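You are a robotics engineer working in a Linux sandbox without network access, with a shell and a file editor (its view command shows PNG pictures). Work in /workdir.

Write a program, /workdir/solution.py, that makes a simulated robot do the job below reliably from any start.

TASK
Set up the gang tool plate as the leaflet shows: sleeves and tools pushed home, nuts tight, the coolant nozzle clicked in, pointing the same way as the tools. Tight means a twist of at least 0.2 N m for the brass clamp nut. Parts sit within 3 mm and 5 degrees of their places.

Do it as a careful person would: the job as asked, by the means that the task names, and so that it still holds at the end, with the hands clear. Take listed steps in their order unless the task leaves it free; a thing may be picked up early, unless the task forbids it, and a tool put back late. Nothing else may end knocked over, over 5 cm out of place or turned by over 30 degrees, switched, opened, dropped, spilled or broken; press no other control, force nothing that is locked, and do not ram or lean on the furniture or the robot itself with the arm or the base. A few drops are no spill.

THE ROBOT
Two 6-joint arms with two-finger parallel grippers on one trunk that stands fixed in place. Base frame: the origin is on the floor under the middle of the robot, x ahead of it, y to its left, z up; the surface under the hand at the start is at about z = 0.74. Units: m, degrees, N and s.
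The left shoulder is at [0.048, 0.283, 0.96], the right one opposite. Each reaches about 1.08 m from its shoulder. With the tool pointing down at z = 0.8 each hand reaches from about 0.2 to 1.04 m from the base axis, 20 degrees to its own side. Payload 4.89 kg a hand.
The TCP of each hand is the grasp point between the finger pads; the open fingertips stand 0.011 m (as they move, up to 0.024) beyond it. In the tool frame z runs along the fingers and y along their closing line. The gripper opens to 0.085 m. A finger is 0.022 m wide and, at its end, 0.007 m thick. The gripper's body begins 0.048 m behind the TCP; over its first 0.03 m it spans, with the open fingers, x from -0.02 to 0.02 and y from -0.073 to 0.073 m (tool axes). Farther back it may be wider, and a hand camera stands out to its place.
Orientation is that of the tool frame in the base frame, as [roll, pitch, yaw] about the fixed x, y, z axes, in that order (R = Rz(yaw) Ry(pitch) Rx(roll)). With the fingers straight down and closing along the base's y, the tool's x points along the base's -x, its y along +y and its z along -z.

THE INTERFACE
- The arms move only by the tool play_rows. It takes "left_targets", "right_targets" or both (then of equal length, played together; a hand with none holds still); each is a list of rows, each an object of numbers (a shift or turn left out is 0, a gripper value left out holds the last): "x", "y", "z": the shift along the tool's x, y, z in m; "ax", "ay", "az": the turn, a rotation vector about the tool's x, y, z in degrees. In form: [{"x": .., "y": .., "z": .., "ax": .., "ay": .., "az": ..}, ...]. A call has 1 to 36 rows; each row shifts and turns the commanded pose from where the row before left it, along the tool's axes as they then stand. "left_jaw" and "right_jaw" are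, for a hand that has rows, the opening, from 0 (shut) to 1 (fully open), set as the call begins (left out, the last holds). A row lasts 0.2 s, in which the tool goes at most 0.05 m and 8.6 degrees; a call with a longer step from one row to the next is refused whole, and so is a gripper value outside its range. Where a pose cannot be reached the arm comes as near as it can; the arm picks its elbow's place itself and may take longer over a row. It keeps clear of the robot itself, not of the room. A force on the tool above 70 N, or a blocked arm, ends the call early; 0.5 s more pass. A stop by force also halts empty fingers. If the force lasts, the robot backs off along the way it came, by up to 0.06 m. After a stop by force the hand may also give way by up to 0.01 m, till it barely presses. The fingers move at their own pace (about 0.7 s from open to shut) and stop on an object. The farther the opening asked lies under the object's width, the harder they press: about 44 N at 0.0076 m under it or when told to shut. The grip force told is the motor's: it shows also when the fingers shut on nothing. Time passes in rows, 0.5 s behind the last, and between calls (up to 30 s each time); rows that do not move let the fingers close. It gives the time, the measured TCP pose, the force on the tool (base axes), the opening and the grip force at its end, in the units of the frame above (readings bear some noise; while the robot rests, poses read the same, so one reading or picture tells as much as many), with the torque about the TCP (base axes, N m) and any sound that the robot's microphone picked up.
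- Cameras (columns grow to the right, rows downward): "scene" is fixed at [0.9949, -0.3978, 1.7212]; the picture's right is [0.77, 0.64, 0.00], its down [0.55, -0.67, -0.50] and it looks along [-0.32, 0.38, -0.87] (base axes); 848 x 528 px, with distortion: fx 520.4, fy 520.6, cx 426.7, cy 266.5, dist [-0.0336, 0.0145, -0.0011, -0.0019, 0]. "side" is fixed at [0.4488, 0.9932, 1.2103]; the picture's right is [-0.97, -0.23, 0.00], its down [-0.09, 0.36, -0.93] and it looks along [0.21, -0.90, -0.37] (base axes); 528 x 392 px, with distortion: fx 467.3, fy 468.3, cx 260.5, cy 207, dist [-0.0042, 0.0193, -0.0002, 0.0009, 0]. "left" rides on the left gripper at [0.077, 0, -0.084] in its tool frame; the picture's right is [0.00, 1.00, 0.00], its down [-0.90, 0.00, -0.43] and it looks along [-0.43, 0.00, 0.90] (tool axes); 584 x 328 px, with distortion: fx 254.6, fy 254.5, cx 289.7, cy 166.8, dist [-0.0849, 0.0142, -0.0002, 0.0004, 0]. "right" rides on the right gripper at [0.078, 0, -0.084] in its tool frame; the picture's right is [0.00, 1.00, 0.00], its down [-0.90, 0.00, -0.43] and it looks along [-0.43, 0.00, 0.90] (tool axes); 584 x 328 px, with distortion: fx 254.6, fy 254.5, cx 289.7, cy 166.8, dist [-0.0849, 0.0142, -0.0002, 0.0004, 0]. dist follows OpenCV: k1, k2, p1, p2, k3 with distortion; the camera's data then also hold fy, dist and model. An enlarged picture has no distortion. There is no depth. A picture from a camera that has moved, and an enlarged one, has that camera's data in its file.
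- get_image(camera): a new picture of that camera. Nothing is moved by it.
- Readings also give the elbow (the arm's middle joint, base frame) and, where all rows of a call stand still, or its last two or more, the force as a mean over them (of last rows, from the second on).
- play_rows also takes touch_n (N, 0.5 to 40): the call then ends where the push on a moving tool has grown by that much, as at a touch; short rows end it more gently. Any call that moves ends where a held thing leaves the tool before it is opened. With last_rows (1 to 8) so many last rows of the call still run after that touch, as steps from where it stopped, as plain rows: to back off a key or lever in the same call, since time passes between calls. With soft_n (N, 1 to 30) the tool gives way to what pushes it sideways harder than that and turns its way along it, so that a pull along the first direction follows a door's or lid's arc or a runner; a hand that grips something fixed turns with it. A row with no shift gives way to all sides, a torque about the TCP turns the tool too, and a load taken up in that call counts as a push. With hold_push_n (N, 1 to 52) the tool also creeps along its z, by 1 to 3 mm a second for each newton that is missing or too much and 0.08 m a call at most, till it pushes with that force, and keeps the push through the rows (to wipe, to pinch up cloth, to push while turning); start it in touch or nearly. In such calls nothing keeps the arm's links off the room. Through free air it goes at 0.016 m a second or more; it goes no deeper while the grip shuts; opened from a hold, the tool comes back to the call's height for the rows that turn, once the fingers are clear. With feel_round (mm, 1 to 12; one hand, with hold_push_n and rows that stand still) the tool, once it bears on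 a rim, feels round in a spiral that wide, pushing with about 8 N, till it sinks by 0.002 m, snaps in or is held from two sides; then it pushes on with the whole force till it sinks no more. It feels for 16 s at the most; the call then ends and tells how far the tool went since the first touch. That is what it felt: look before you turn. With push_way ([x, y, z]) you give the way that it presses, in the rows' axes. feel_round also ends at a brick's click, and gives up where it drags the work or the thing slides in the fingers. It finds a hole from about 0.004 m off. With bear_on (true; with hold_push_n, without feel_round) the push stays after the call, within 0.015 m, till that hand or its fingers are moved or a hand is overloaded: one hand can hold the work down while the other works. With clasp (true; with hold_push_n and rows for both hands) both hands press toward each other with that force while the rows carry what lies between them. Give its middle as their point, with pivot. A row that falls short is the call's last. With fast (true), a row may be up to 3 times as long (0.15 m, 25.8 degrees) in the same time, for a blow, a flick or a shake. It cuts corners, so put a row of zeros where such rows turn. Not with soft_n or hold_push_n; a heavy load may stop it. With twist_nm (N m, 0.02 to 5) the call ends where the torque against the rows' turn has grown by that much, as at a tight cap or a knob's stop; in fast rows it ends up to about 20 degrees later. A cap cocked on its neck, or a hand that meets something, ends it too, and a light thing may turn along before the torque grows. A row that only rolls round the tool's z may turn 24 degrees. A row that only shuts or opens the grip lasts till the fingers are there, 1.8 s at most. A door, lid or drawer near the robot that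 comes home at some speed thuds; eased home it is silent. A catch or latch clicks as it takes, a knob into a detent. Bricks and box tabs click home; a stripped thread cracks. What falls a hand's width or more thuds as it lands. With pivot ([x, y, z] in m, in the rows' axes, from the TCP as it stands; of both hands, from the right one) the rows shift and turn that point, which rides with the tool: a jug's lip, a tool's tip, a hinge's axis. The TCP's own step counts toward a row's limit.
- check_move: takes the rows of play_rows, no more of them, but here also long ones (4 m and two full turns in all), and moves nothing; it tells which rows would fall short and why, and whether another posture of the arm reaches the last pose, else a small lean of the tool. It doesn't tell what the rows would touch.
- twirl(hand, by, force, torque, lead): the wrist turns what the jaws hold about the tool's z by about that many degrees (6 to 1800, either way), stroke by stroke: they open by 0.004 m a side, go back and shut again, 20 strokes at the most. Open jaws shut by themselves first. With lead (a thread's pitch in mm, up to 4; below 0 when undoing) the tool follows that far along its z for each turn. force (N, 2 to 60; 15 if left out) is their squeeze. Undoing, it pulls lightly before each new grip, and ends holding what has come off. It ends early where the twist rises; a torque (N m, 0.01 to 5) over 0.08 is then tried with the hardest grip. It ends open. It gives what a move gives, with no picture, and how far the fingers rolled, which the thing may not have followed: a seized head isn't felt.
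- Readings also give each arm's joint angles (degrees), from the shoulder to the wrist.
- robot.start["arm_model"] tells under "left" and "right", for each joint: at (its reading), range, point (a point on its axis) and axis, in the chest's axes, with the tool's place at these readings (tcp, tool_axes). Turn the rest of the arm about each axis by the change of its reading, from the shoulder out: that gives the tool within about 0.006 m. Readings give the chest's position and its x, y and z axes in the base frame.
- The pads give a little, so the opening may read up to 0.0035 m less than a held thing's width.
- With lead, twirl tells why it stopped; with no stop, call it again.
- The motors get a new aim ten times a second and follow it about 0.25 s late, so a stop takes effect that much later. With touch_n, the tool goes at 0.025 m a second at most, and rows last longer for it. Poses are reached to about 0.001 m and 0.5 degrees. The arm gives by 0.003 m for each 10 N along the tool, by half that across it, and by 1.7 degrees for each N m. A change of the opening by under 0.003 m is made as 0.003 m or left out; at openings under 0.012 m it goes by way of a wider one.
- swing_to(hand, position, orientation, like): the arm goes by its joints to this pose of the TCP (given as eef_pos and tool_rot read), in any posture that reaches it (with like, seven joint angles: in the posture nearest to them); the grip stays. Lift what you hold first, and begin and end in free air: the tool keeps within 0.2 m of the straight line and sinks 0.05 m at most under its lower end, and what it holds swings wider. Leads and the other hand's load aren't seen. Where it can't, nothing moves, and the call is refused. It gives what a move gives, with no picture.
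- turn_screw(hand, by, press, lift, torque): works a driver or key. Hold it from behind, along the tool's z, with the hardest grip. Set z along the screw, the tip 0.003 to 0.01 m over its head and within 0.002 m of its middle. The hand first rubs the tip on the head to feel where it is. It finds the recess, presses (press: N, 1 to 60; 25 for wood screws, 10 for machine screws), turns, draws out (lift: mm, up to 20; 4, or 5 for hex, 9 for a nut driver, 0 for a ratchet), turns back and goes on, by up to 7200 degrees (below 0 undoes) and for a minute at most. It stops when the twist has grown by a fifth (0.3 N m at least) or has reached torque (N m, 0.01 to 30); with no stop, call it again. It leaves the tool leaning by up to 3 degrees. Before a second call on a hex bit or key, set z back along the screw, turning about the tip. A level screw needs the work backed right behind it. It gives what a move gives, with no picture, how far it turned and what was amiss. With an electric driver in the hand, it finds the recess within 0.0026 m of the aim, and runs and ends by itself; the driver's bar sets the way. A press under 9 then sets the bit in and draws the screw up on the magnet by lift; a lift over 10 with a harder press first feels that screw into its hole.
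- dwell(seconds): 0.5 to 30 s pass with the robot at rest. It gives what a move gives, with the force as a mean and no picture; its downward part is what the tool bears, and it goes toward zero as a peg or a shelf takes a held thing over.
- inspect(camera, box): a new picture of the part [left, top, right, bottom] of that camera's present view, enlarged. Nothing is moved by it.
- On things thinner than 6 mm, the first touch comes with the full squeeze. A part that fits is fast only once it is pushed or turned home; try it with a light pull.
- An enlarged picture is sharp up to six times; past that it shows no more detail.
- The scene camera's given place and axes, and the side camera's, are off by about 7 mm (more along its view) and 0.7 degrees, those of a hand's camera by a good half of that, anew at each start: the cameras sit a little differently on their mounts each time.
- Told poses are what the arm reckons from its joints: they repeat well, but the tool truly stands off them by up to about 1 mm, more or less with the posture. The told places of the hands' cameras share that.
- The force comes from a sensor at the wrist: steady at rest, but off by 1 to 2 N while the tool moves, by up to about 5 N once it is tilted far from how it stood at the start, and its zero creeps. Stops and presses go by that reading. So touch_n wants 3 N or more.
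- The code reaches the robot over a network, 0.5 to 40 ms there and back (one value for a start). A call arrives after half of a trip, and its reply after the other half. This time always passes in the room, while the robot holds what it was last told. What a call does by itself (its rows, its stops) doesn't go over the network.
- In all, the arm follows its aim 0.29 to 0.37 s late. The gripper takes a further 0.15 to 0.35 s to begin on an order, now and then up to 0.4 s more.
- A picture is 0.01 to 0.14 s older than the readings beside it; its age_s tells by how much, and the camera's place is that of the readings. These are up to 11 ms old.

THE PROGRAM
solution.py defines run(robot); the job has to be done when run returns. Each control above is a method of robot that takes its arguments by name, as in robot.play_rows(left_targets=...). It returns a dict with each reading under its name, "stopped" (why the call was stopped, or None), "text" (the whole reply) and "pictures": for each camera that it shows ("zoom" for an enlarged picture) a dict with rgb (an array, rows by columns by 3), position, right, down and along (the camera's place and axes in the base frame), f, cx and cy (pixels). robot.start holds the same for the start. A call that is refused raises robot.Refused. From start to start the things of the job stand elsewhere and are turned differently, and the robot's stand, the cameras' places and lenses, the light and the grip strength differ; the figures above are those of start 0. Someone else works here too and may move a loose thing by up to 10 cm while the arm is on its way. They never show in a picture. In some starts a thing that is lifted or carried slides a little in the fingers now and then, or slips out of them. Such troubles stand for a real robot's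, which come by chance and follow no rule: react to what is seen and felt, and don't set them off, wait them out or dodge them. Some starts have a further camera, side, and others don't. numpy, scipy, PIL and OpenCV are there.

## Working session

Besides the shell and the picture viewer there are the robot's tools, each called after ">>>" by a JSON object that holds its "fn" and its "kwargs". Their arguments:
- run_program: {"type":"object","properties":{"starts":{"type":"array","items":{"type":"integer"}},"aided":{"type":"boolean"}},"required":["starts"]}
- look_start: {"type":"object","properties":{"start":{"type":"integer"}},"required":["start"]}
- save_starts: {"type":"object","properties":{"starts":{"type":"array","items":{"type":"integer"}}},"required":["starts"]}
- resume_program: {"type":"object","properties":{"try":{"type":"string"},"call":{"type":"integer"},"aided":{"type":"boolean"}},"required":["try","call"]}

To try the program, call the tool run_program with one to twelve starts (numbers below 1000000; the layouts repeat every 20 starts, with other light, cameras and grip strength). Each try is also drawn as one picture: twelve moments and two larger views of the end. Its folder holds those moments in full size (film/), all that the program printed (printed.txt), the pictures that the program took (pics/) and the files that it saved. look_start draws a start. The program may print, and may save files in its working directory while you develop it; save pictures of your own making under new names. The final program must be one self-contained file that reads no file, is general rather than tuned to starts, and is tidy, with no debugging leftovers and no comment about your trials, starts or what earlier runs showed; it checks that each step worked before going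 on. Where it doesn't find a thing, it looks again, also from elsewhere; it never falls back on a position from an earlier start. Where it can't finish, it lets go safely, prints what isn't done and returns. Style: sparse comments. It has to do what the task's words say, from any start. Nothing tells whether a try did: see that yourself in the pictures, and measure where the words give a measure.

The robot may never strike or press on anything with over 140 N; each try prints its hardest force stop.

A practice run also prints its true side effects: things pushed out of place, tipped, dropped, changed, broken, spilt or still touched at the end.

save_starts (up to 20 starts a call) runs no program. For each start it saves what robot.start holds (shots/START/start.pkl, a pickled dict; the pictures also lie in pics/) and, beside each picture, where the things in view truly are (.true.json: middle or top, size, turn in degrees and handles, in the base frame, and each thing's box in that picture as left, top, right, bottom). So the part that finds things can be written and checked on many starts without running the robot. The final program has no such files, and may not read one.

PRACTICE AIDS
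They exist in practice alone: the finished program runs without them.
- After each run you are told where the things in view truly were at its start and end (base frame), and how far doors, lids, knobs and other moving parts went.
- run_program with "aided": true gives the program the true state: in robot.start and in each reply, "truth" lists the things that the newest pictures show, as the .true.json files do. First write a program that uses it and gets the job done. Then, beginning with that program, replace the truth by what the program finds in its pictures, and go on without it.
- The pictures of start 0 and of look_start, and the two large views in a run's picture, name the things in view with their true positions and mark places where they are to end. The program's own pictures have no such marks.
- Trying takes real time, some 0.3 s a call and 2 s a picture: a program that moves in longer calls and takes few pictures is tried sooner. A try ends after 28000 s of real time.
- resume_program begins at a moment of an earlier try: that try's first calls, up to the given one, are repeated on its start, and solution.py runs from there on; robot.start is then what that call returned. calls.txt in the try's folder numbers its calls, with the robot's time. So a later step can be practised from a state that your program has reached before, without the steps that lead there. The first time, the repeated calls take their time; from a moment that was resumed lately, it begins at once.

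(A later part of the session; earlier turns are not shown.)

```bash
cd /workdir && wc -l src/*.py dev/*.py && cat mk.sh && cat dev/hook.py
```

```text
   353 src/a_geom.py
   257 src/b_vision.py
   158 src/c_arm.py
   122 src/d_colour.py
   250 src/e_bench.py
   324 src/f_plan.py
   201 src/g_eyes.py
   546 src/h_job.py
    20 dev/base.py
    24 dev/dbg.py
     7 dev/ed.py
    65 dev/ex.py
    62 dev/hook.py
    14 dev/m1.py
    32 dev/m2.py
    44 dev/m3.py
    30 dev/m4.py
    22 dev/m5.py
    12 dev/main_survey.py
    22 dev/maps.py
   112 dev/mf.py
   146 dev/mock.py
    10 dev/offs.py
    16 dev/pushes.py
    20 dev/sh.py
     7 dev/st.py
     8 dev/t1.py
    16 dev/t10.py
    19 dev/t11.py
    40 dev/t12.py
     9 dev/t13.py
    22 dev/t2.py
    12 dev/t3.py
    58 dev/t4.py
     8 dev/t5.py
    21 dev/t6.py
    16 dev/t7.py
    13 dev/t8.py
    12 dev/t9.py
    22 dev/tr.py
     7 dev/u1.py
    11 dev/u2.py
     9 dev/u3.py
    18 dev/u4.py
    13 dev/u5.py
    11 dev/u6.py
     3 dev/u7.py
     7 dev/u8.py
    16 dev/u9.py
    33 dev/w1.py
    15 dev/w2.py
     7 dev/w3.py
    16 dev/w4.py
    12 dev/w5.py
    11 dev/w6.py
    14 dev/w7.py
    12 dev/w8.py
    35 dev/x0.py
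  3402 total
#!/bin/bash
cd /workdir; cat src/[a-y]_*.py dev/hook.py > solution.py
[ -n "$1" ] && echo "RESUME='/workdir/runs/$1'" >> solution.py
python -m pyflakes solution.py 2>/dev/null | grep -v redefinition; python -c "import ast;ast.parse(open('solution.py').read())"; wc -l solution.py


import pickle, os, time as _time
DBG={'n':0,'job':None,'t0':_time.time()}
LOGF=open('log.txt','w')
def fmt(T): return str(np.round(T[:3,3]*1e3,1))+str(np.round(Rotation.from_matrix(T[:3,:3]).as_euler('xyz',degrees=True),1))
np.set_printoptions(suppress=True,linewidth=200)
def save_view(view,tag='v',**k):
    DBG['n']+=1; name='%03d_%s'%(DBG['n'],tag)
    d={k:v for k,v in view.__dict__.items() if k not in('smooth','screen','blurs','own_hand','masks','bare')}
    d['rgb']=cv2.imencode('.png',d['rgb'])[1]; d['extra']=k
    pickle.dump(d,open(name+'.pkl','wb'))
    return name[:3]
def _txt(a):
    if isinstance(a,Part): return f'{a.kind}{fmt(a.T)}{"C" if a.cradled else a.floor}'
    if isinstance(a,np.ndarray):
        if a.shape==(4,4): return fmt(a)
        if a.shape==(6,): return str(np.round(a[:3]*1e3,1))+str(np.round(np.degrees(a[3:]),1))
        return str(a.round(3))
    if isinstance(a,(float,np.floating)): return '%.3g'%a
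    return str(a).replace('\n',' / ')
def _state(job):
    b=job.bench
    return dict(bench=dict(b.__dict__,loose=[(p.kind,p.T,p.floor,p.cradled) for p in b.loose]),done=list(job.done),cal=[a.correction for a in job.rig.arms],
                aim=[a.aim for a in job.rig.arms],load=[(a.kind,a.hold and tuple(a.hold)) for a in job.rig.arms])
def LOG(tag,*a,view=None,**k):
    job=DBG['job']; n='   '
    if tag=='survey':
        n=','.join(save_view(v,'wide') for v in a[1] if not hasattr(v,'saved') and not setattr(v,'saved',1)); a=(dict(job.missing()),job.bench.plate,*job.bench.easels)
    if view is not None:
        b=job.bench; k['scene']=dict(plate=b.plate,mounted=dict(b.mounted),loose=[(p.kind,p.T) for p in b.loose],held=[(x.kind,x.held) for x in job.rig.arms if x.hold is not None])
        k['args']=[(x.kind,x.T,x.floor,x.cradled) if isinstance(x,Part) else x for x in a]; n=save_view(view,tag,**k)
    if tag in('survey','pick','detour','plate_move','trouble','moved'): pickle.dump(_state(job),open('state_%d.pkl'%DBG['calls'],'wb'))
    print(n,'c%d t%.0f'%(DBG['calls'],job.rig.last['t']),tag,*[_txt(x) for x in a],file=LOGF,flush=True)
class _Count:
    def __init__(s,r): s._r=r; DBG['calls']=0
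    def __getattr__(s,k):
        v=getattr(s._r,k)
        if k in('start','Refused'): return v
        def f(**kw):
            DBG['calls']+=1; return v(**kw)
        return f
import warnings; warnings.simplefilter('ignore')
def run(robot):
    robot=_Count(robot)
    if 'pictures' not in robot.start or 'left' not in robot.start['pictures'] or RESUME:
        robot.start['pictures']={h:robot.get_image(camera=h)['pictures'][h] for h in ('left','right')}
    job=DBG['job']=Job(robot)
    if RESUME:
        S=pickle.load(open(RESUME,'rb')); job.bench.__dict__.update(S['bench']); job.bench.loose=[Part(*p) for p in job.bench.loose]; job.done=S['done']
        for a,c,m,l in zip(job.rig.arms,S['cal'],S['aim'],S['load']): a.correction=c; a.aim=m; a.kind=l[0]; a.hold=l[1] and Hold(*l[1])
        job.calibrate=lambda arm:None
    real_attempt=job.attempt
    def attempt(*a):
        if (_time.time()-DBG['t0']>LIMIT or sum(job.failures.values())>MAXFAIL) and not isinstance(a[0],Arm): job.failures[a[0]]+=99; print('dev limit'); return
        return real_attempt(*a)
    job.attempt=attempt
    try: job.run()
    finally: print('calls',DBG['calls'],'t',job.rig.last['t'],'real',round(_time.time()-DBG['t0']),'fail',{(f'{k[0][:3]}{k[1]}' if isinstance(k,tuple) and len(k)==2 else 'stage' if isinstance(k,tuple) else 'arm'):round(v,1) for k,v in job.failures.items() if v})
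RESUME=None
LIMIT=5000
MAXFAIL=7
```

```bash
cd /workdir && cat src/h_job.py
```

```text
# ---------------------------------------------------------------- handling

NUT_TORQUE = 0.35
THREAD_PITCH = 1.0
PATIENCE = 9
PROUD = {"nozzle": 0.0028}
# The force of a try at a hole (N), and how far off the chamfers still meet (mm).
POKES = {"holder": (8, 1.4), "nut": (5, 1.6), "nozzle": (5, 1.6), **{kind: (4, 2.1) for kind in BORED}}


class Hole:
    """Where a hole and its face are likely to be (mm), from how deep the tries that missed it went."""

    TICKS = np.arange(-3.6, 3.7, 0.2)
    x, y, face = np.meshgrid(TICKS, TICKS, TICKS, indexing="ij")

    def __init__(self, guess, chamfer):
        self.chamfer = chamfer
        spread = (self.x - guess[0]) ** 2 + (self.y - guess[1]) ** 2
        self.chance = (np.exp(-spread / 0.9) + 0.03 * np.exp(-spread / 7)) * np.exp(-self.face ** 2 / 8)

    def likeliest(self):
        chance = gaussian_filter(self.chance.sum(2), 1.2)
        return np.r_[self.TICKS[list(np.unravel_index(chance.argmax(), chance.shape))], 0]

    def missed(self, at, depth):
        """Takes in a try; gives the chance that it has come down on the chamfer."""
        off = np.hypot(self.x - at[0], self.y - at[1])
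        error = depth - self.face - 0.85 * np.maximum(0, self.chamfer - off)
        chance = self.chance * (np.exp(-error ** 2 / 0.12) + 0.03) * (1 - 0.85 * np.exp(-(off / 0.5) ** 4))
        self.chance = gaussian_filter(chance / chance.sum(), 0.6)
        return self.chance[off < 0.9].sum()


class Job(Eyes):
    def __init__(self, robot):
        super().__init__(robot)
        self.done = []
        self.failures = collections.Counter()
        self.bias = collections.defaultdict(lambda: np.zeros(3))        # where holes have lain, for each arm
        self.luck = np.random.default_rng(0)

    def close_on(self, arm, kind, hold, T):
        """Shuts the fingers on a part that the tool's pose T would hold just as planned."""
        arm.grip(0)
        shift = difference(inv(arm.pose) @ T @ hold.G, hold.G) * (1, 0, 1, 0, 1, 0)
        arm.kind, arm.hold = kind, hold._replace(G=nudged(hold.G, shift))
        LOG("closed", kind, arm.width, shift)
        if not arm.holding:
            arm.grip(max(arm.width, hold.width) + 0.006)
            arm.kind = arm.hold = None
            raise Trouble(f"the fingers didn't close on the {kind}")

    def let_go(self, arm):
        arm.grip(arm.hold.width + 0.008)
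        arm.kind = arm.hold = None
        self.back_off(arm)

    def back_off(self, arm):
        arm.move(backed(arm.aim, 0.03), speed=0.01)
        arm.move(backed(arm.aim, STANDOFF - 0.03))

    def reach_in(self, arm, T, start, past=0.0):
        """Moves the open hand along its axis onto T, by touch."""
        arm.settle(np.zeros(3), backed(T, start)[:3, 3], T[:3, 2], 0.0004)
        error = arm.aim @ inv(arm.pose)
        stopped = arm.move(backed(error @ T, 0.004), speed=0.005, touch_n=6)
        stopped = stopped or arm.move(backed(error @ T, -past), speed=0.001, touch_n=4)
        short = (T[:3, 3] - arm.pose[:3, 3]) @ T[:3, 2]
        LOG("reach_in", short, stopped)
        if short > 0.0035:
            raise Trouble("the fingers met something on their way in")
        if past and not stopped:
            arm.move(error @ T)

    def fetch(self, pick):
        arm, part, H = pick.arm, pick.part, inv(pick.part.T) @ pick.T
        self.travel(arm, backed(pick.T, STANDOFF), max(pick.opening, 0.05))
        part = self.identify(arm, [part.kind], apply(part.T, np.array(PATCHES[part.kind][1]) * MM), part)
        if part is None:
            self.bench.loose.remove(pick.part)
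        self.scan(arm)
        if part not in self.bench.loose:
            raise Moved(f"the {pick.part.kind} isn't where it was")
        change = difference(part.T @ H, pick.T)
        if np.linalg.norm(change[:3]) > 0.007 or np.linalg.norm(change[3:]) > 0.12 or part.cradled != pick.part.cradled:
            raise Moved(f"the {part.kind} lies differently")
        T, hull = part.T @ H, apply(part.T, part.shape.hull())
        start = (hull[:, 2].max() + 0.004 - apply(T, empty_hand(pick.hold.width).ends)[:, 2].min()) / -T[2, 2]
        arm.move(backed(T, start), speed=0.02, jaw=pick.opening)
        arm.grip(pick.opening)
        view, screen = arm.view(hull), self.bench.screen(part.T[:3, 3], part)
        seen_at, score = fit([view], part.shape, part.T, part.slack, reach=0.002, screen=screen)
        LOG("near", part.kind, score, difference(seen_at, part.T), view=view, T=seen_at)
        if score < 0.4:
            self.back_off(arm)
            raise Moved(f"the {part.kind} has moved")
        part.T = seen_at
        T = part.T @ H
        arm.move(backed(T, start))
        self.reach_in(arm, T, start, 0.002 if part.cradled else 0.0)
        self.close_on(arm, part.kind, pick.hold, T)
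        self.bench.loose.remove(part)
        arm.shift(0.015 * Z, speed=0.005)

    def set_down(self, laying):
        arm, place = laying.arm, laying.T @ laying.hold.G
        self.travel(arm, lifted(place @ inv(arm.hold.G), self.hand(arm)))
        self.look(arm, [place[:3, 3]])
        T = place @ inv(arm.hold.G)
        if arm.move(shifted(T, 0.006 * Z), touch_n=6) and arm.holding:
            raise Trouble(f"something is in the way of laying the {arm.kind} down")
        arm.shift(-0.01 * Z, speed=0.001, touch_n=3.5)

    def lay(self, laying):
        self.set_down(laying)
        self.bench.loose.append(laying.part)
        self.let_go(laying.arm)

    def deepen(self, arm):
        """Rests a part that only the fingertips hold on the table, and takes it again further down."""
        kind, hold, laying = arm.kind, arm.hold, self.planner.laying(arm)
        if laying is None:
            return
        self.set_down(laying)
        self.bench.loose.append(laying.part)
        T, laid = shifted(arm.pose, (laying.part.T[2, 3] - arm.held[2, 3]) * Z), arm.hold.G
        deep = hold._replace(G=shifted(hold.G, -DEEPER * Z))
        arm.kind = arm.hold = None
        arm.grip(hold.width + 0.004)
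        T = T @ laid @ inv(deep.G)
        arm.move(arm.aim @ inv(arm.pose) @ T, speed=0.002, touch_n=5)
        self.close_on(arm, kind, deep, T)
        self.bench.loose.remove(laying.part)
        arm.shift(0.015 * Z, speed=0.005)

    def relocate(self, pick, laying):
        self.fetch(pick)
        self.lay(laying)

    def put_away(self, arm):
        """Lays down whatever the hand holds, or lowers it to the table as it hangs."""
        part, laying = Part(arm.kind, arm.held), self.planner.laying(arm)
        if laying is not None:
            with contextlib.suppress(Trouble):
                return self.lay(laying)
        if arm.holding:
            for at in itertools.islice(self.planner.spots(part), 30):
                T = lifted(shifted(arm.aim, (at - part.middle) * (1, 1, 0)), self.hand(arm))
                if arm.reaches(T):
                    self.travel(arm, T)
                    break
            arm.shift(-0.15 * Z, speed=0.003, touch_n=4)
        self.let_go(arm)

    def move_plate(self, steps):
        bench = self.bench
        pick, path, blockers = self.planner.plate_move(steps)
        LOG("plate_move", pick.arm.name, path[-1], [part.kind for part in blockers])
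        if blockers:
            for part in blockers:
                if part in bench.loose:
                    self.relocate(*self.planner.detour(part, None, path[::4] + path[-1:]))
            raise Moved("the plate's way has been cleared")
        arm, before = pick.arm, bench.plate
        self.travel(arm, backed(pick.T, STANDOFF), pick.opening)
        if not self.watch_plate(self.scan(arm)):
            self.seek_plate(arm)
        if apart(before, bench.plate) > 0.007 or self.missing():
            raise Moved("things have changed around the plate")
        T = bench.plate @ inv(pick.hold.G)
        arm.move(backed(T, 0.06))
        self.reach_in(arm, T, 0.06)
        self.close_on(arm, "plate", pick.hold, T)
        rise = (0.011 + 0.001 * sum(kind == "holder" for kind, _ in bench.mounted)) * Z
        stopped = arm.shift(rise, speed=0.004) or arm.play([shifted(P @ inv(arm.hold.G), rise) for P in path], touch_n=12)
        if arm.holding:
            arm.shift(-rise, speed=0.002, touch_n=20)
        bench.plate = flat(*arm.held[:2, 3], heading(arm.held[:3, 0]))
        LOG("carried", stopped, bench.plate)
        arm.grip(pick.opening)
        arm.kind = arm.hold = None
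        self.back_off(arm)
        if not self.watch_plate(arm.view(), 0.015, 4):
            self.seek_plate(arm)

    def bring(self, step):
        """Fetches a part for the step; None if a part first had to be laid somewhere else."""
        parts = [part for part in self.bench.loose if part.kind == step[0]]
        self.bench.backwards = step[0] == "nozzle" and parts[0].T[2, 1] * RESTS["nozzle"][0][2, 1] < 0
        whim = min(self.failures[step], 3)
        pick = cheapest((pick.cost + apart(part.T, self.bench.plate) + whim * self.luck.random(), pick)
                        for part in parts for pick in self.planner.direct(step, part))
        if pick is not None:
            LOG("pick", step, pick[1].arm.name, pick[1].cost)
            self.fetch(pick[1])
            if pick[1].part.cradled:
                self.deepen(pick[1].arm)
            return pick[1].arm
        for part in parts:
            for thing, aim in [(blocker, None) for blocker in self.planner.blockers(step, part)] + [(part, step)]:
                try:
                    detour = self.planner.detour(thing, aim)
                except Trouble:
                    continue
                LOG("detour", step, thing.kind, detour[0].arm.name, detour[1].part.T)
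                return self.relocate(*detour)
        raise Trouble(f"there is no way to get at a {step[0]}")

    def before_seat(self, arm, step):
        seated = self.planner.seating(arm, arm.hold, step)
        if seated is None:
            raise Trouble(f"the {step[0]} can't be seated as it is held")
        return shifted(seated[1], run_up(step[0], self.bench.seat(*step)))

    def to_go(self, arm, step):
        """The way in, and how far the held part still has to go along it."""
        goal, (sign, _, _) = self.bench.seat(*step), ENTRIES[step[0]]
        return sign * goal[:3, 2], (goal[:3, 3] - arm.held[:3, 3]) @ goal[:3, 2] * sign

    def line_up(self, arm, step):
        """Looks at the seat past the held part, then brings the part before it."""
        bench, (kind, station) = self.bench, step
        for _ in range(3):
            above = lifted(self.before_seat(arm, step), self.hand(arm))
            aside, cloud = unit(above[:3, 0] * (1, 1, 0)), bench.cloud(near=above[:3, 3])
            lookouts = [shifted(above, -d * aside) for d in (0.05, 0.035, 0.02)]
            self.travel(arm, next((T for T in lookouts if self.hand(arm).room(arm, T, cloud) > 0.004), above))
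            view = self.look(arm, ring(bench.seat(*step)[:3, 3], 0.08))
            if not self.watch_plate(view):
                self.seek_plate(arm)
                continue
            if kind in BORED:
                bench.fit_holder(view, station)
            before = self.before_seat(arm, step)
            arm.move(lifted(before, self.hand(arm)), speed=0.012)
            if not arm.move(before, speed=0.005, touch_n=8):
                return
        raise Trouble(f"the {kind} can't be brought before its seat")

    def enter(self, arm, step):
        """Takes the held part to its seat and starts it in."""
        kind, key = step[0], (arm.name, step[0] in BORED)
        for _ in range(4):
            self.line_up(arm, step)
            hole = Hole(self.bias[key], POKES[kind][1])
            for _ in range(8):
                found = self.poke(arm, step, hole)
                if found is not None:
                    self.bias[key] += 0.4 * (kind in BORED) * (np.clip(found, -1, 1) - self.bias[key])
                    return
        raise Trouble(f"the {kind} doesn't go in")

    def poke(self, arm, step, hole):
        """Tries the held part at the likeliest place for its hole; gives the offset (mm) if it has gone in."""
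        kind, goal = step[0], self.bench.seat(*step)
        way, length, tip = self.to_go(arm, step)[0], ENTRIES[kind][1] * MM, np.array(ENTRIES[kind][2]) * MM
        enough = 0.009 if kind in BORED else 0.0045
        arm.settle(apply(arm.hold.G, tip), apply(goal, tip + hole.likeliest() * MM) - (length + 0.003) * way, way, 0.0003)
        for harder in (0, 3, 7):
            force = POKES[kind][0] + harder
            stopped = arm.shift((self.to_go(arm, step)[1] - length + enough + 0.0015 + 0.0003 * harder) * way,
                                speed=0.00014 * force, touch_n=force)
            depth = length - self.to_go(arm, step)[1]
            offset = (apply(inv(goal) @ arm.held, tip) - tip) * (1, 1, 0) / MM
            LOG("poke", step, offset, depth * 1e3, bool(stopped), arm.force)
            if not arm.holding:
                raise Trouble(f"the {kind} has slipped out of the fingers")
            if depth > enough:
                return offset
            if depth < 0.0035 and (harder or hole.missed(offset, depth / MM) < 0.45):
                break
        arm.shift(-(depth + 0.005) * way, speed=0.002)
        return None

    def turn_round(self, arm):
        """Works a nozzle that stands loosely in its port half round, stroke by stroke."""
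        port, start, opening = pose(arm.held[:3, 3]), arm.aim, arm.hold.width + 0.005
        cloud = self.bench.cloud(near=port[:3, 3])

        def arc(a, b):
            return [port @ pose(R=turn(Z, t)) @ inv(port) @ start for t in np.linspace(a, b, 2 + abs(b - a) // 4)[1:]]

        low, high = (next(s * a for a in range(45, -1, -5) if a == 0 or all(
            empty_hand(opening).room(arm, T, cloud) > 0.001 for T in arc(0, s * a))) for s in (-1, 1))
        LOG("turn_round", low, high)
        if high - low < 15:
            raise Trouble("there is no room to turn the nozzle round")
        at = 0
        for done in range(0, 180, high - low):
            arm.play(arc(at, high))
            arm.grip(opening)
            at = high - min(high - low, 180 - done)
            arm.play(arc(high, at))
            arm.grip(0)
            arm.hold = arm.hold._replace(G=arm.hold.G @ pose(R=turn(Z, high - at)))
            LOG("stroke", arm.width, arm.force)
            if not arm.holding:
                raise Trouble("the nozzle has fallen out of its port")
        arm.play(arc(at, 0))
        self.bench.backwards = False

    def push_home(self, arm, step):
        """Pushes ever harder till the part goes no further; tells whether it has clicked."""
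        kind = step[0]
        for force in (7, 10, 12, 14, 17, 20) if kind in BORED else (10, 16, 22, 28, 34, 40):
            way, before = self.to_go(arm, step)
            arm.shift((max(before, 0) + 0.002 + 0.0003 * force) * way, speed=0.002 if before > 0.004 else 0.001,
                      touch_n=force)
            clicked = any(word in self.rig.last["text"] for word in ("snap", "click"))
            left = self.to_go(arm, step)[1]
            LOG("push", step, force, inv(self.bench.seat(*step)) @ arm.held, arm.force, clicked)
            if clicked or not arm.holding or (kind == "holder" and left < 0.002):
                return clicked
            if kind in BORED and left < 0.003 and before - left < 0.0008:
                break
            if kind == "holder" and left < 0.013:
                self.wiggle(arm)
            elif kind != "nozzle" and left > 0.003:
                self.stir(arm, way, force)
        return False

    def stir(self, arm, way, force):
        """Circles while pressing on, which gets a part past a ledge that it has caught on."""
        start, across, give = arm.aim, swing(Z, way), force * (0.00015 + 0.00015 * abs(way[2]))
        arm.play([shifted(start, give * min(1, k / 10) * way + 0.0008 * across @ level(45 * k)) for k in range(1, 20)],
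                 touch_n=min(40, force + 6))
        arm.move(shifted(start, way * ((arm.pose[:3, 3] - start[:3, 3]) @ way - 0.001)))

    def wiggle(self, arm):
        """Turns a holder to and fro about its stud till it finds the dowel."""
        stud = apply(inv(arm.pose) @ arm.held, np.array((*STUD_HOLE, 0)) * MM)
        centre = pose(apply(arm.aim, stud))
        start = shifted(arm.aim, -0.002 * Z)
        arm.move(*[centre @ pose(R=turn(Z, a)) @ inv(centre) @ start for a in (3, -3, 0)], spin=1.0)

    def stays_in(self, arm, step):
        """Whether the held part withstands a light pull."""
        way, left = self.to_go(arm, step)
        pulled = arm.shift(-0.006 * way, speed=0.001, touch_n=max(4.0, 5 - arm.force @ way))
        held = bool(pulled) and arm.holding and self.to_go(arm, step)[1] < left + 0.0025
        LOG("pull", pulled, inv(self.bench.seat(*step)) @ arm.held, arm.force)
        return held

    def tighten(self, arm, step):
        """Runs the nut down its stud; tells whether it came tight on the holder."""
        bench, hold = self.bench, holds(resting("nut", RESTS["nut"][0], (0, 0), 0))[0]
        bench.mounted[step] = inv(bench.plate) @ arm.held
        arm.kind = arm.hold = None
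        for _ in range(8):
            if arm.pose[2, 2] > -0.9996 or arm.width > 0.03:
                arm.grip(0.038)
                goal = bench.seat(*step)
                height = max(0.0, (bench.plate @ bench.mounted[step])[2, 3] - goal[2, 3] - 0.001)
                R = down(heading(arm.aim[:3, 0]))
                T = pose(goal[:3, 3] + height * Z, R @ hold.G[:3, :3]) @ inv(hold.G)
                arm.move(shifted(T, 0.002 * Z), T, speed=0.002)
                arm.settle(np.zeros(3), T[:3, 3], -Z)
            text = self.rig.call("twirl", hand=arm.name, by=720, force=15, torque=NUT_TORQUE, lead=THREAD_PITCH)["text"]
            arm.resync()
            view = arm.view(ring(bench.seat(*step)[:3, 3], 0.05))
            self.watch_plate(view, 0.002, 0)
            T = self.measure(view, step)
            LOG("twirl", text[text.index("chest axes") + 70:], arm.pose)
            if T is None:
                break
            bench.mounted[step] = T
            if "rose to the torque" in text:
                if T[2, 3] - seat(*step)[2, 3] < 0.0015:
                    self.back_off(arm)
                    return True
                self.rig.call("twirl", hand=arm.name, by=-240, force=30, lead=-THREAD_PITCH)
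                arm.resync()
        arm.grip(0.038)
        self.back_off(arm)
        return False

    def regrip(self, step):
        """Takes hold again of a part that is on the plate but not home."""
        bench = self.bench
        on_plate = bench.mounted.pop(step)
        grips = self.planner.seatable(step, None, self.rig.arms)
        part = Part(step[0], bench.plate @ on_plate)
        if step[0] in BORED:
            part.T[:3, :3] = bench.seat(*step)[:3, :3]
        pick = first_grasp(part, grips, bench.cloud(near=part.middle))[0]
        bench.mounted[step] = on_plate
        if pick is None:
            raise Trouble(f"there is no room to take hold of the {step[0]}")
        arm, H = pick.arm, inv(bench.plate) @ pick.T
        self.travel(arm, backed(pick.T, STANDOFF), pick.opening)
        if not self.watch_plate(arm.view(ring(part.middle, 0.07))):
            self.seek_plate(arm)
            raise Moved("the plate has moved")
        arm.move(backed(bench.plate @ H, 0.04))
        self.reach_in(arm, bench.plate @ H, 0.04)
        self.close_on(arm, step[0], pick.hold, bench.plate @ H)
        del bench.mounted[step]
        if step[0] == "nozzle":
            goal = bench.seat(*step)
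            arm.move(pose(arm.held[:3, 3], goal[:3, :3]) @ inv(arm.hold.G), speed=0.002, spin=2)
        return arm

    def note(self, step, T):
        """Enters where a part has been seen on the plate, if at all; tells whether that is home."""
        kind, mounted = step[0], self.bench.mounted
        if T is None:
            mounted.pop(step, None)
            return False
        goal = seat(*step, None if kind == "holder" else mounted.get(("holder", step[1])))
        error = inv(goal) @ T
        proud = -ENTRIES[kind][0] * error[2, 3]
        home = proud < PROUD.get(kind, 0.0018) and (kind not in ("holder", "nozzle") or angle(error[:3, 0], X) < 3.5)
        mounted[step] = T if not home else flat(*T[:2, 3], heading(T[:3, 0]), goal[2, 3]) if kind == "holder" else goal
        return home

    def check(self, arm, steps):
        """Measures parts on the plate from where the hand is; tells whether they are all home."""
        bench = self.bench
        view = arm.view(np.vstack([ring(bench.seat(*step)[:3, 3], 0.06) for step in steps]
                                  + [apply(bench.seat(*step), SHAPES[step[0]].hull()) for step in steps]))
        if not self.watch_plate(view, 0.008, 2):
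            self.seek_plate(arm)
            raise Moved("the plate has moved")
        amiss = []
        for step in steps:
            held_up = step[0] in ("holder", "nozzle") or ("holder", step[1]) in bench.mounted
            if held_up and step[0] in BORED:
                bench.fit_holder(view, step[1], step)
            if not self.note(step, self.measure(view, step) if held_up else None):
                amiss.append(step)
        self.done = [step for step in self.done if step not in amiss]
        return not amiss

    def review(self, steps):
        """Looks over these parts' places on the plate, station by station."""
        for station in range(4):
            for here in ([step for step in steps if step[1] == station and step[0] != "nozzle"],
                         [step for step in steps if step[0] == "nozzle" and station == 3]):
                if here:
                    arm, T = self.planner.viewpoint(here[0])
                    self.travel(arm, T, OPEN)
                    self.check(arm, here)

    def located(self, step):
        return step in self.bench.mounted or any(part.kind == step[0] for part in self.bench.loose)

    def work(self, step):
        bench, steps = self.bench, [s for s in STEPS if s not in self.done]
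        bench.backwards = False
        if bench.plate is not None and (self.failures[step] >= 1 or not self.located(step)):
            self.review([step])
        if bench.plate is None or not self.located(step):
            self.survey()
            if bench.plate is None or not self.located(step):
                raise Trouble(f"the {step[0]} or the plate is not to be seen")
        if not self.planner.workable(bench.plate, steps, 1.6 + 0.4 * len(bench.mounted), self.rig.arms):
            self.move_plate(steps)
            raise Moved("the plate has been moved to where there is room")
        if step in bench.mounted:
            arm = self.regrip(step)
        else:
            arm = self.bring(step)
            if arm is None:
                raise Moved("a part has been laid somewhere else")
            self.enter(arm, step)
            if bench.backwards:
                self.turn_round(arm)
                if not arm.shift(0.012 * Z, speed=0.002, touch_n=10):
                    self.enter(arm, step)
        if step[0] == "nut":
            arm.shift(-(self.to_go(arm, step)[1] + 0.001) * Z, speed=0.001, touch_n=4)
            fast = self.tighten(arm, step)
        else:
            clicked = self.push_home(arm, step)
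            fast = step[0] != "nozzle" or clicked or self.stays_in(arm, step)
            goal = bench.seat(*step)
            way, left = self.to_go(arm, step)
            bench.mounted[step] = inv(bench.plate) @ shifted(goal, -max(left, 0) * way)
            self.let_go(arm)
        if not (self.check(arm, [step]) and fast):
            raise Trouble(f"the {step[0]} isn't home")
        self.done.append(step)

    def recover(self):
        """Frees the hands and looks at the place where things went wrong."""
        for arm in self.rig.arms:
            if arm.holding:
                self.put_away(arm)
            elif arm.aim[2, 3] < 1.03:
                if arm.hold is not None:
                    arm.grip(arm.hold.width + 0.008)
                arm.kind = arm.hold = None
                if apply(arm.pose, self.hand(arm).ends)[:, 2].min() < TABLE + CLEAR - 0.01:
                    self.back_off(arm)
                x, y, _ = arm.aim[:3, 3]
                T = pose((np.clip(x - 0.06, 0.45, 0.74), y, 1.04), down(180))
                if arm.reaches(T):
                    self.travel(arm, T, OPEN)
                    self.scan(arm)

    def attempt(self, step, action):
        try:
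            action(step)
            return True
        except Moved as news:
            LOG("moved", step, news)
            self.failures[step] += 0.3
        except Trouble as trouble:
            LOG("trouble", step, trouble)
            self.failures[step] += 1
            for _ in range(3):
                try:
                    self.recover()
                    if self.failures[step] % 3 >= 2:
                        self.survey()
                    break
                except Trouble as trouble:
                    LOG("recovery", trouble)
        return False

    def run(self):
        for arm in self.rig.arms:
            self.attempt(arm, self.calibrate)
        for stage in (tuple(STEPS[:12]), tuple(STEPS)):
            reviewed = False
            while self.failures[stage] < 3 and not (reviewed and set(stage) <= set(self.done)):
                step = next((step for step in stage if step not in self.done), None)
                if step is None:
                    reviewed = self.attempt(stage, self.review)
                    self.failures[stage] += 0.5
                elif self.failures[step] < PATIENCE:
                    self.attempt(step, self.work)
                    reviewed = False
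                else:
                    break
        for arm in self.rig.arms:
            self.attempt(arm, self.park)
        undone = [f"{kind} {station + 1}" for kind, station in STEPS if (kind, station) not in self.done]
        print("Not done: " + ", ".join(undone) if undone else "The gang tool plate is set up.")


def run(robot):
    Job(robot).run()
```

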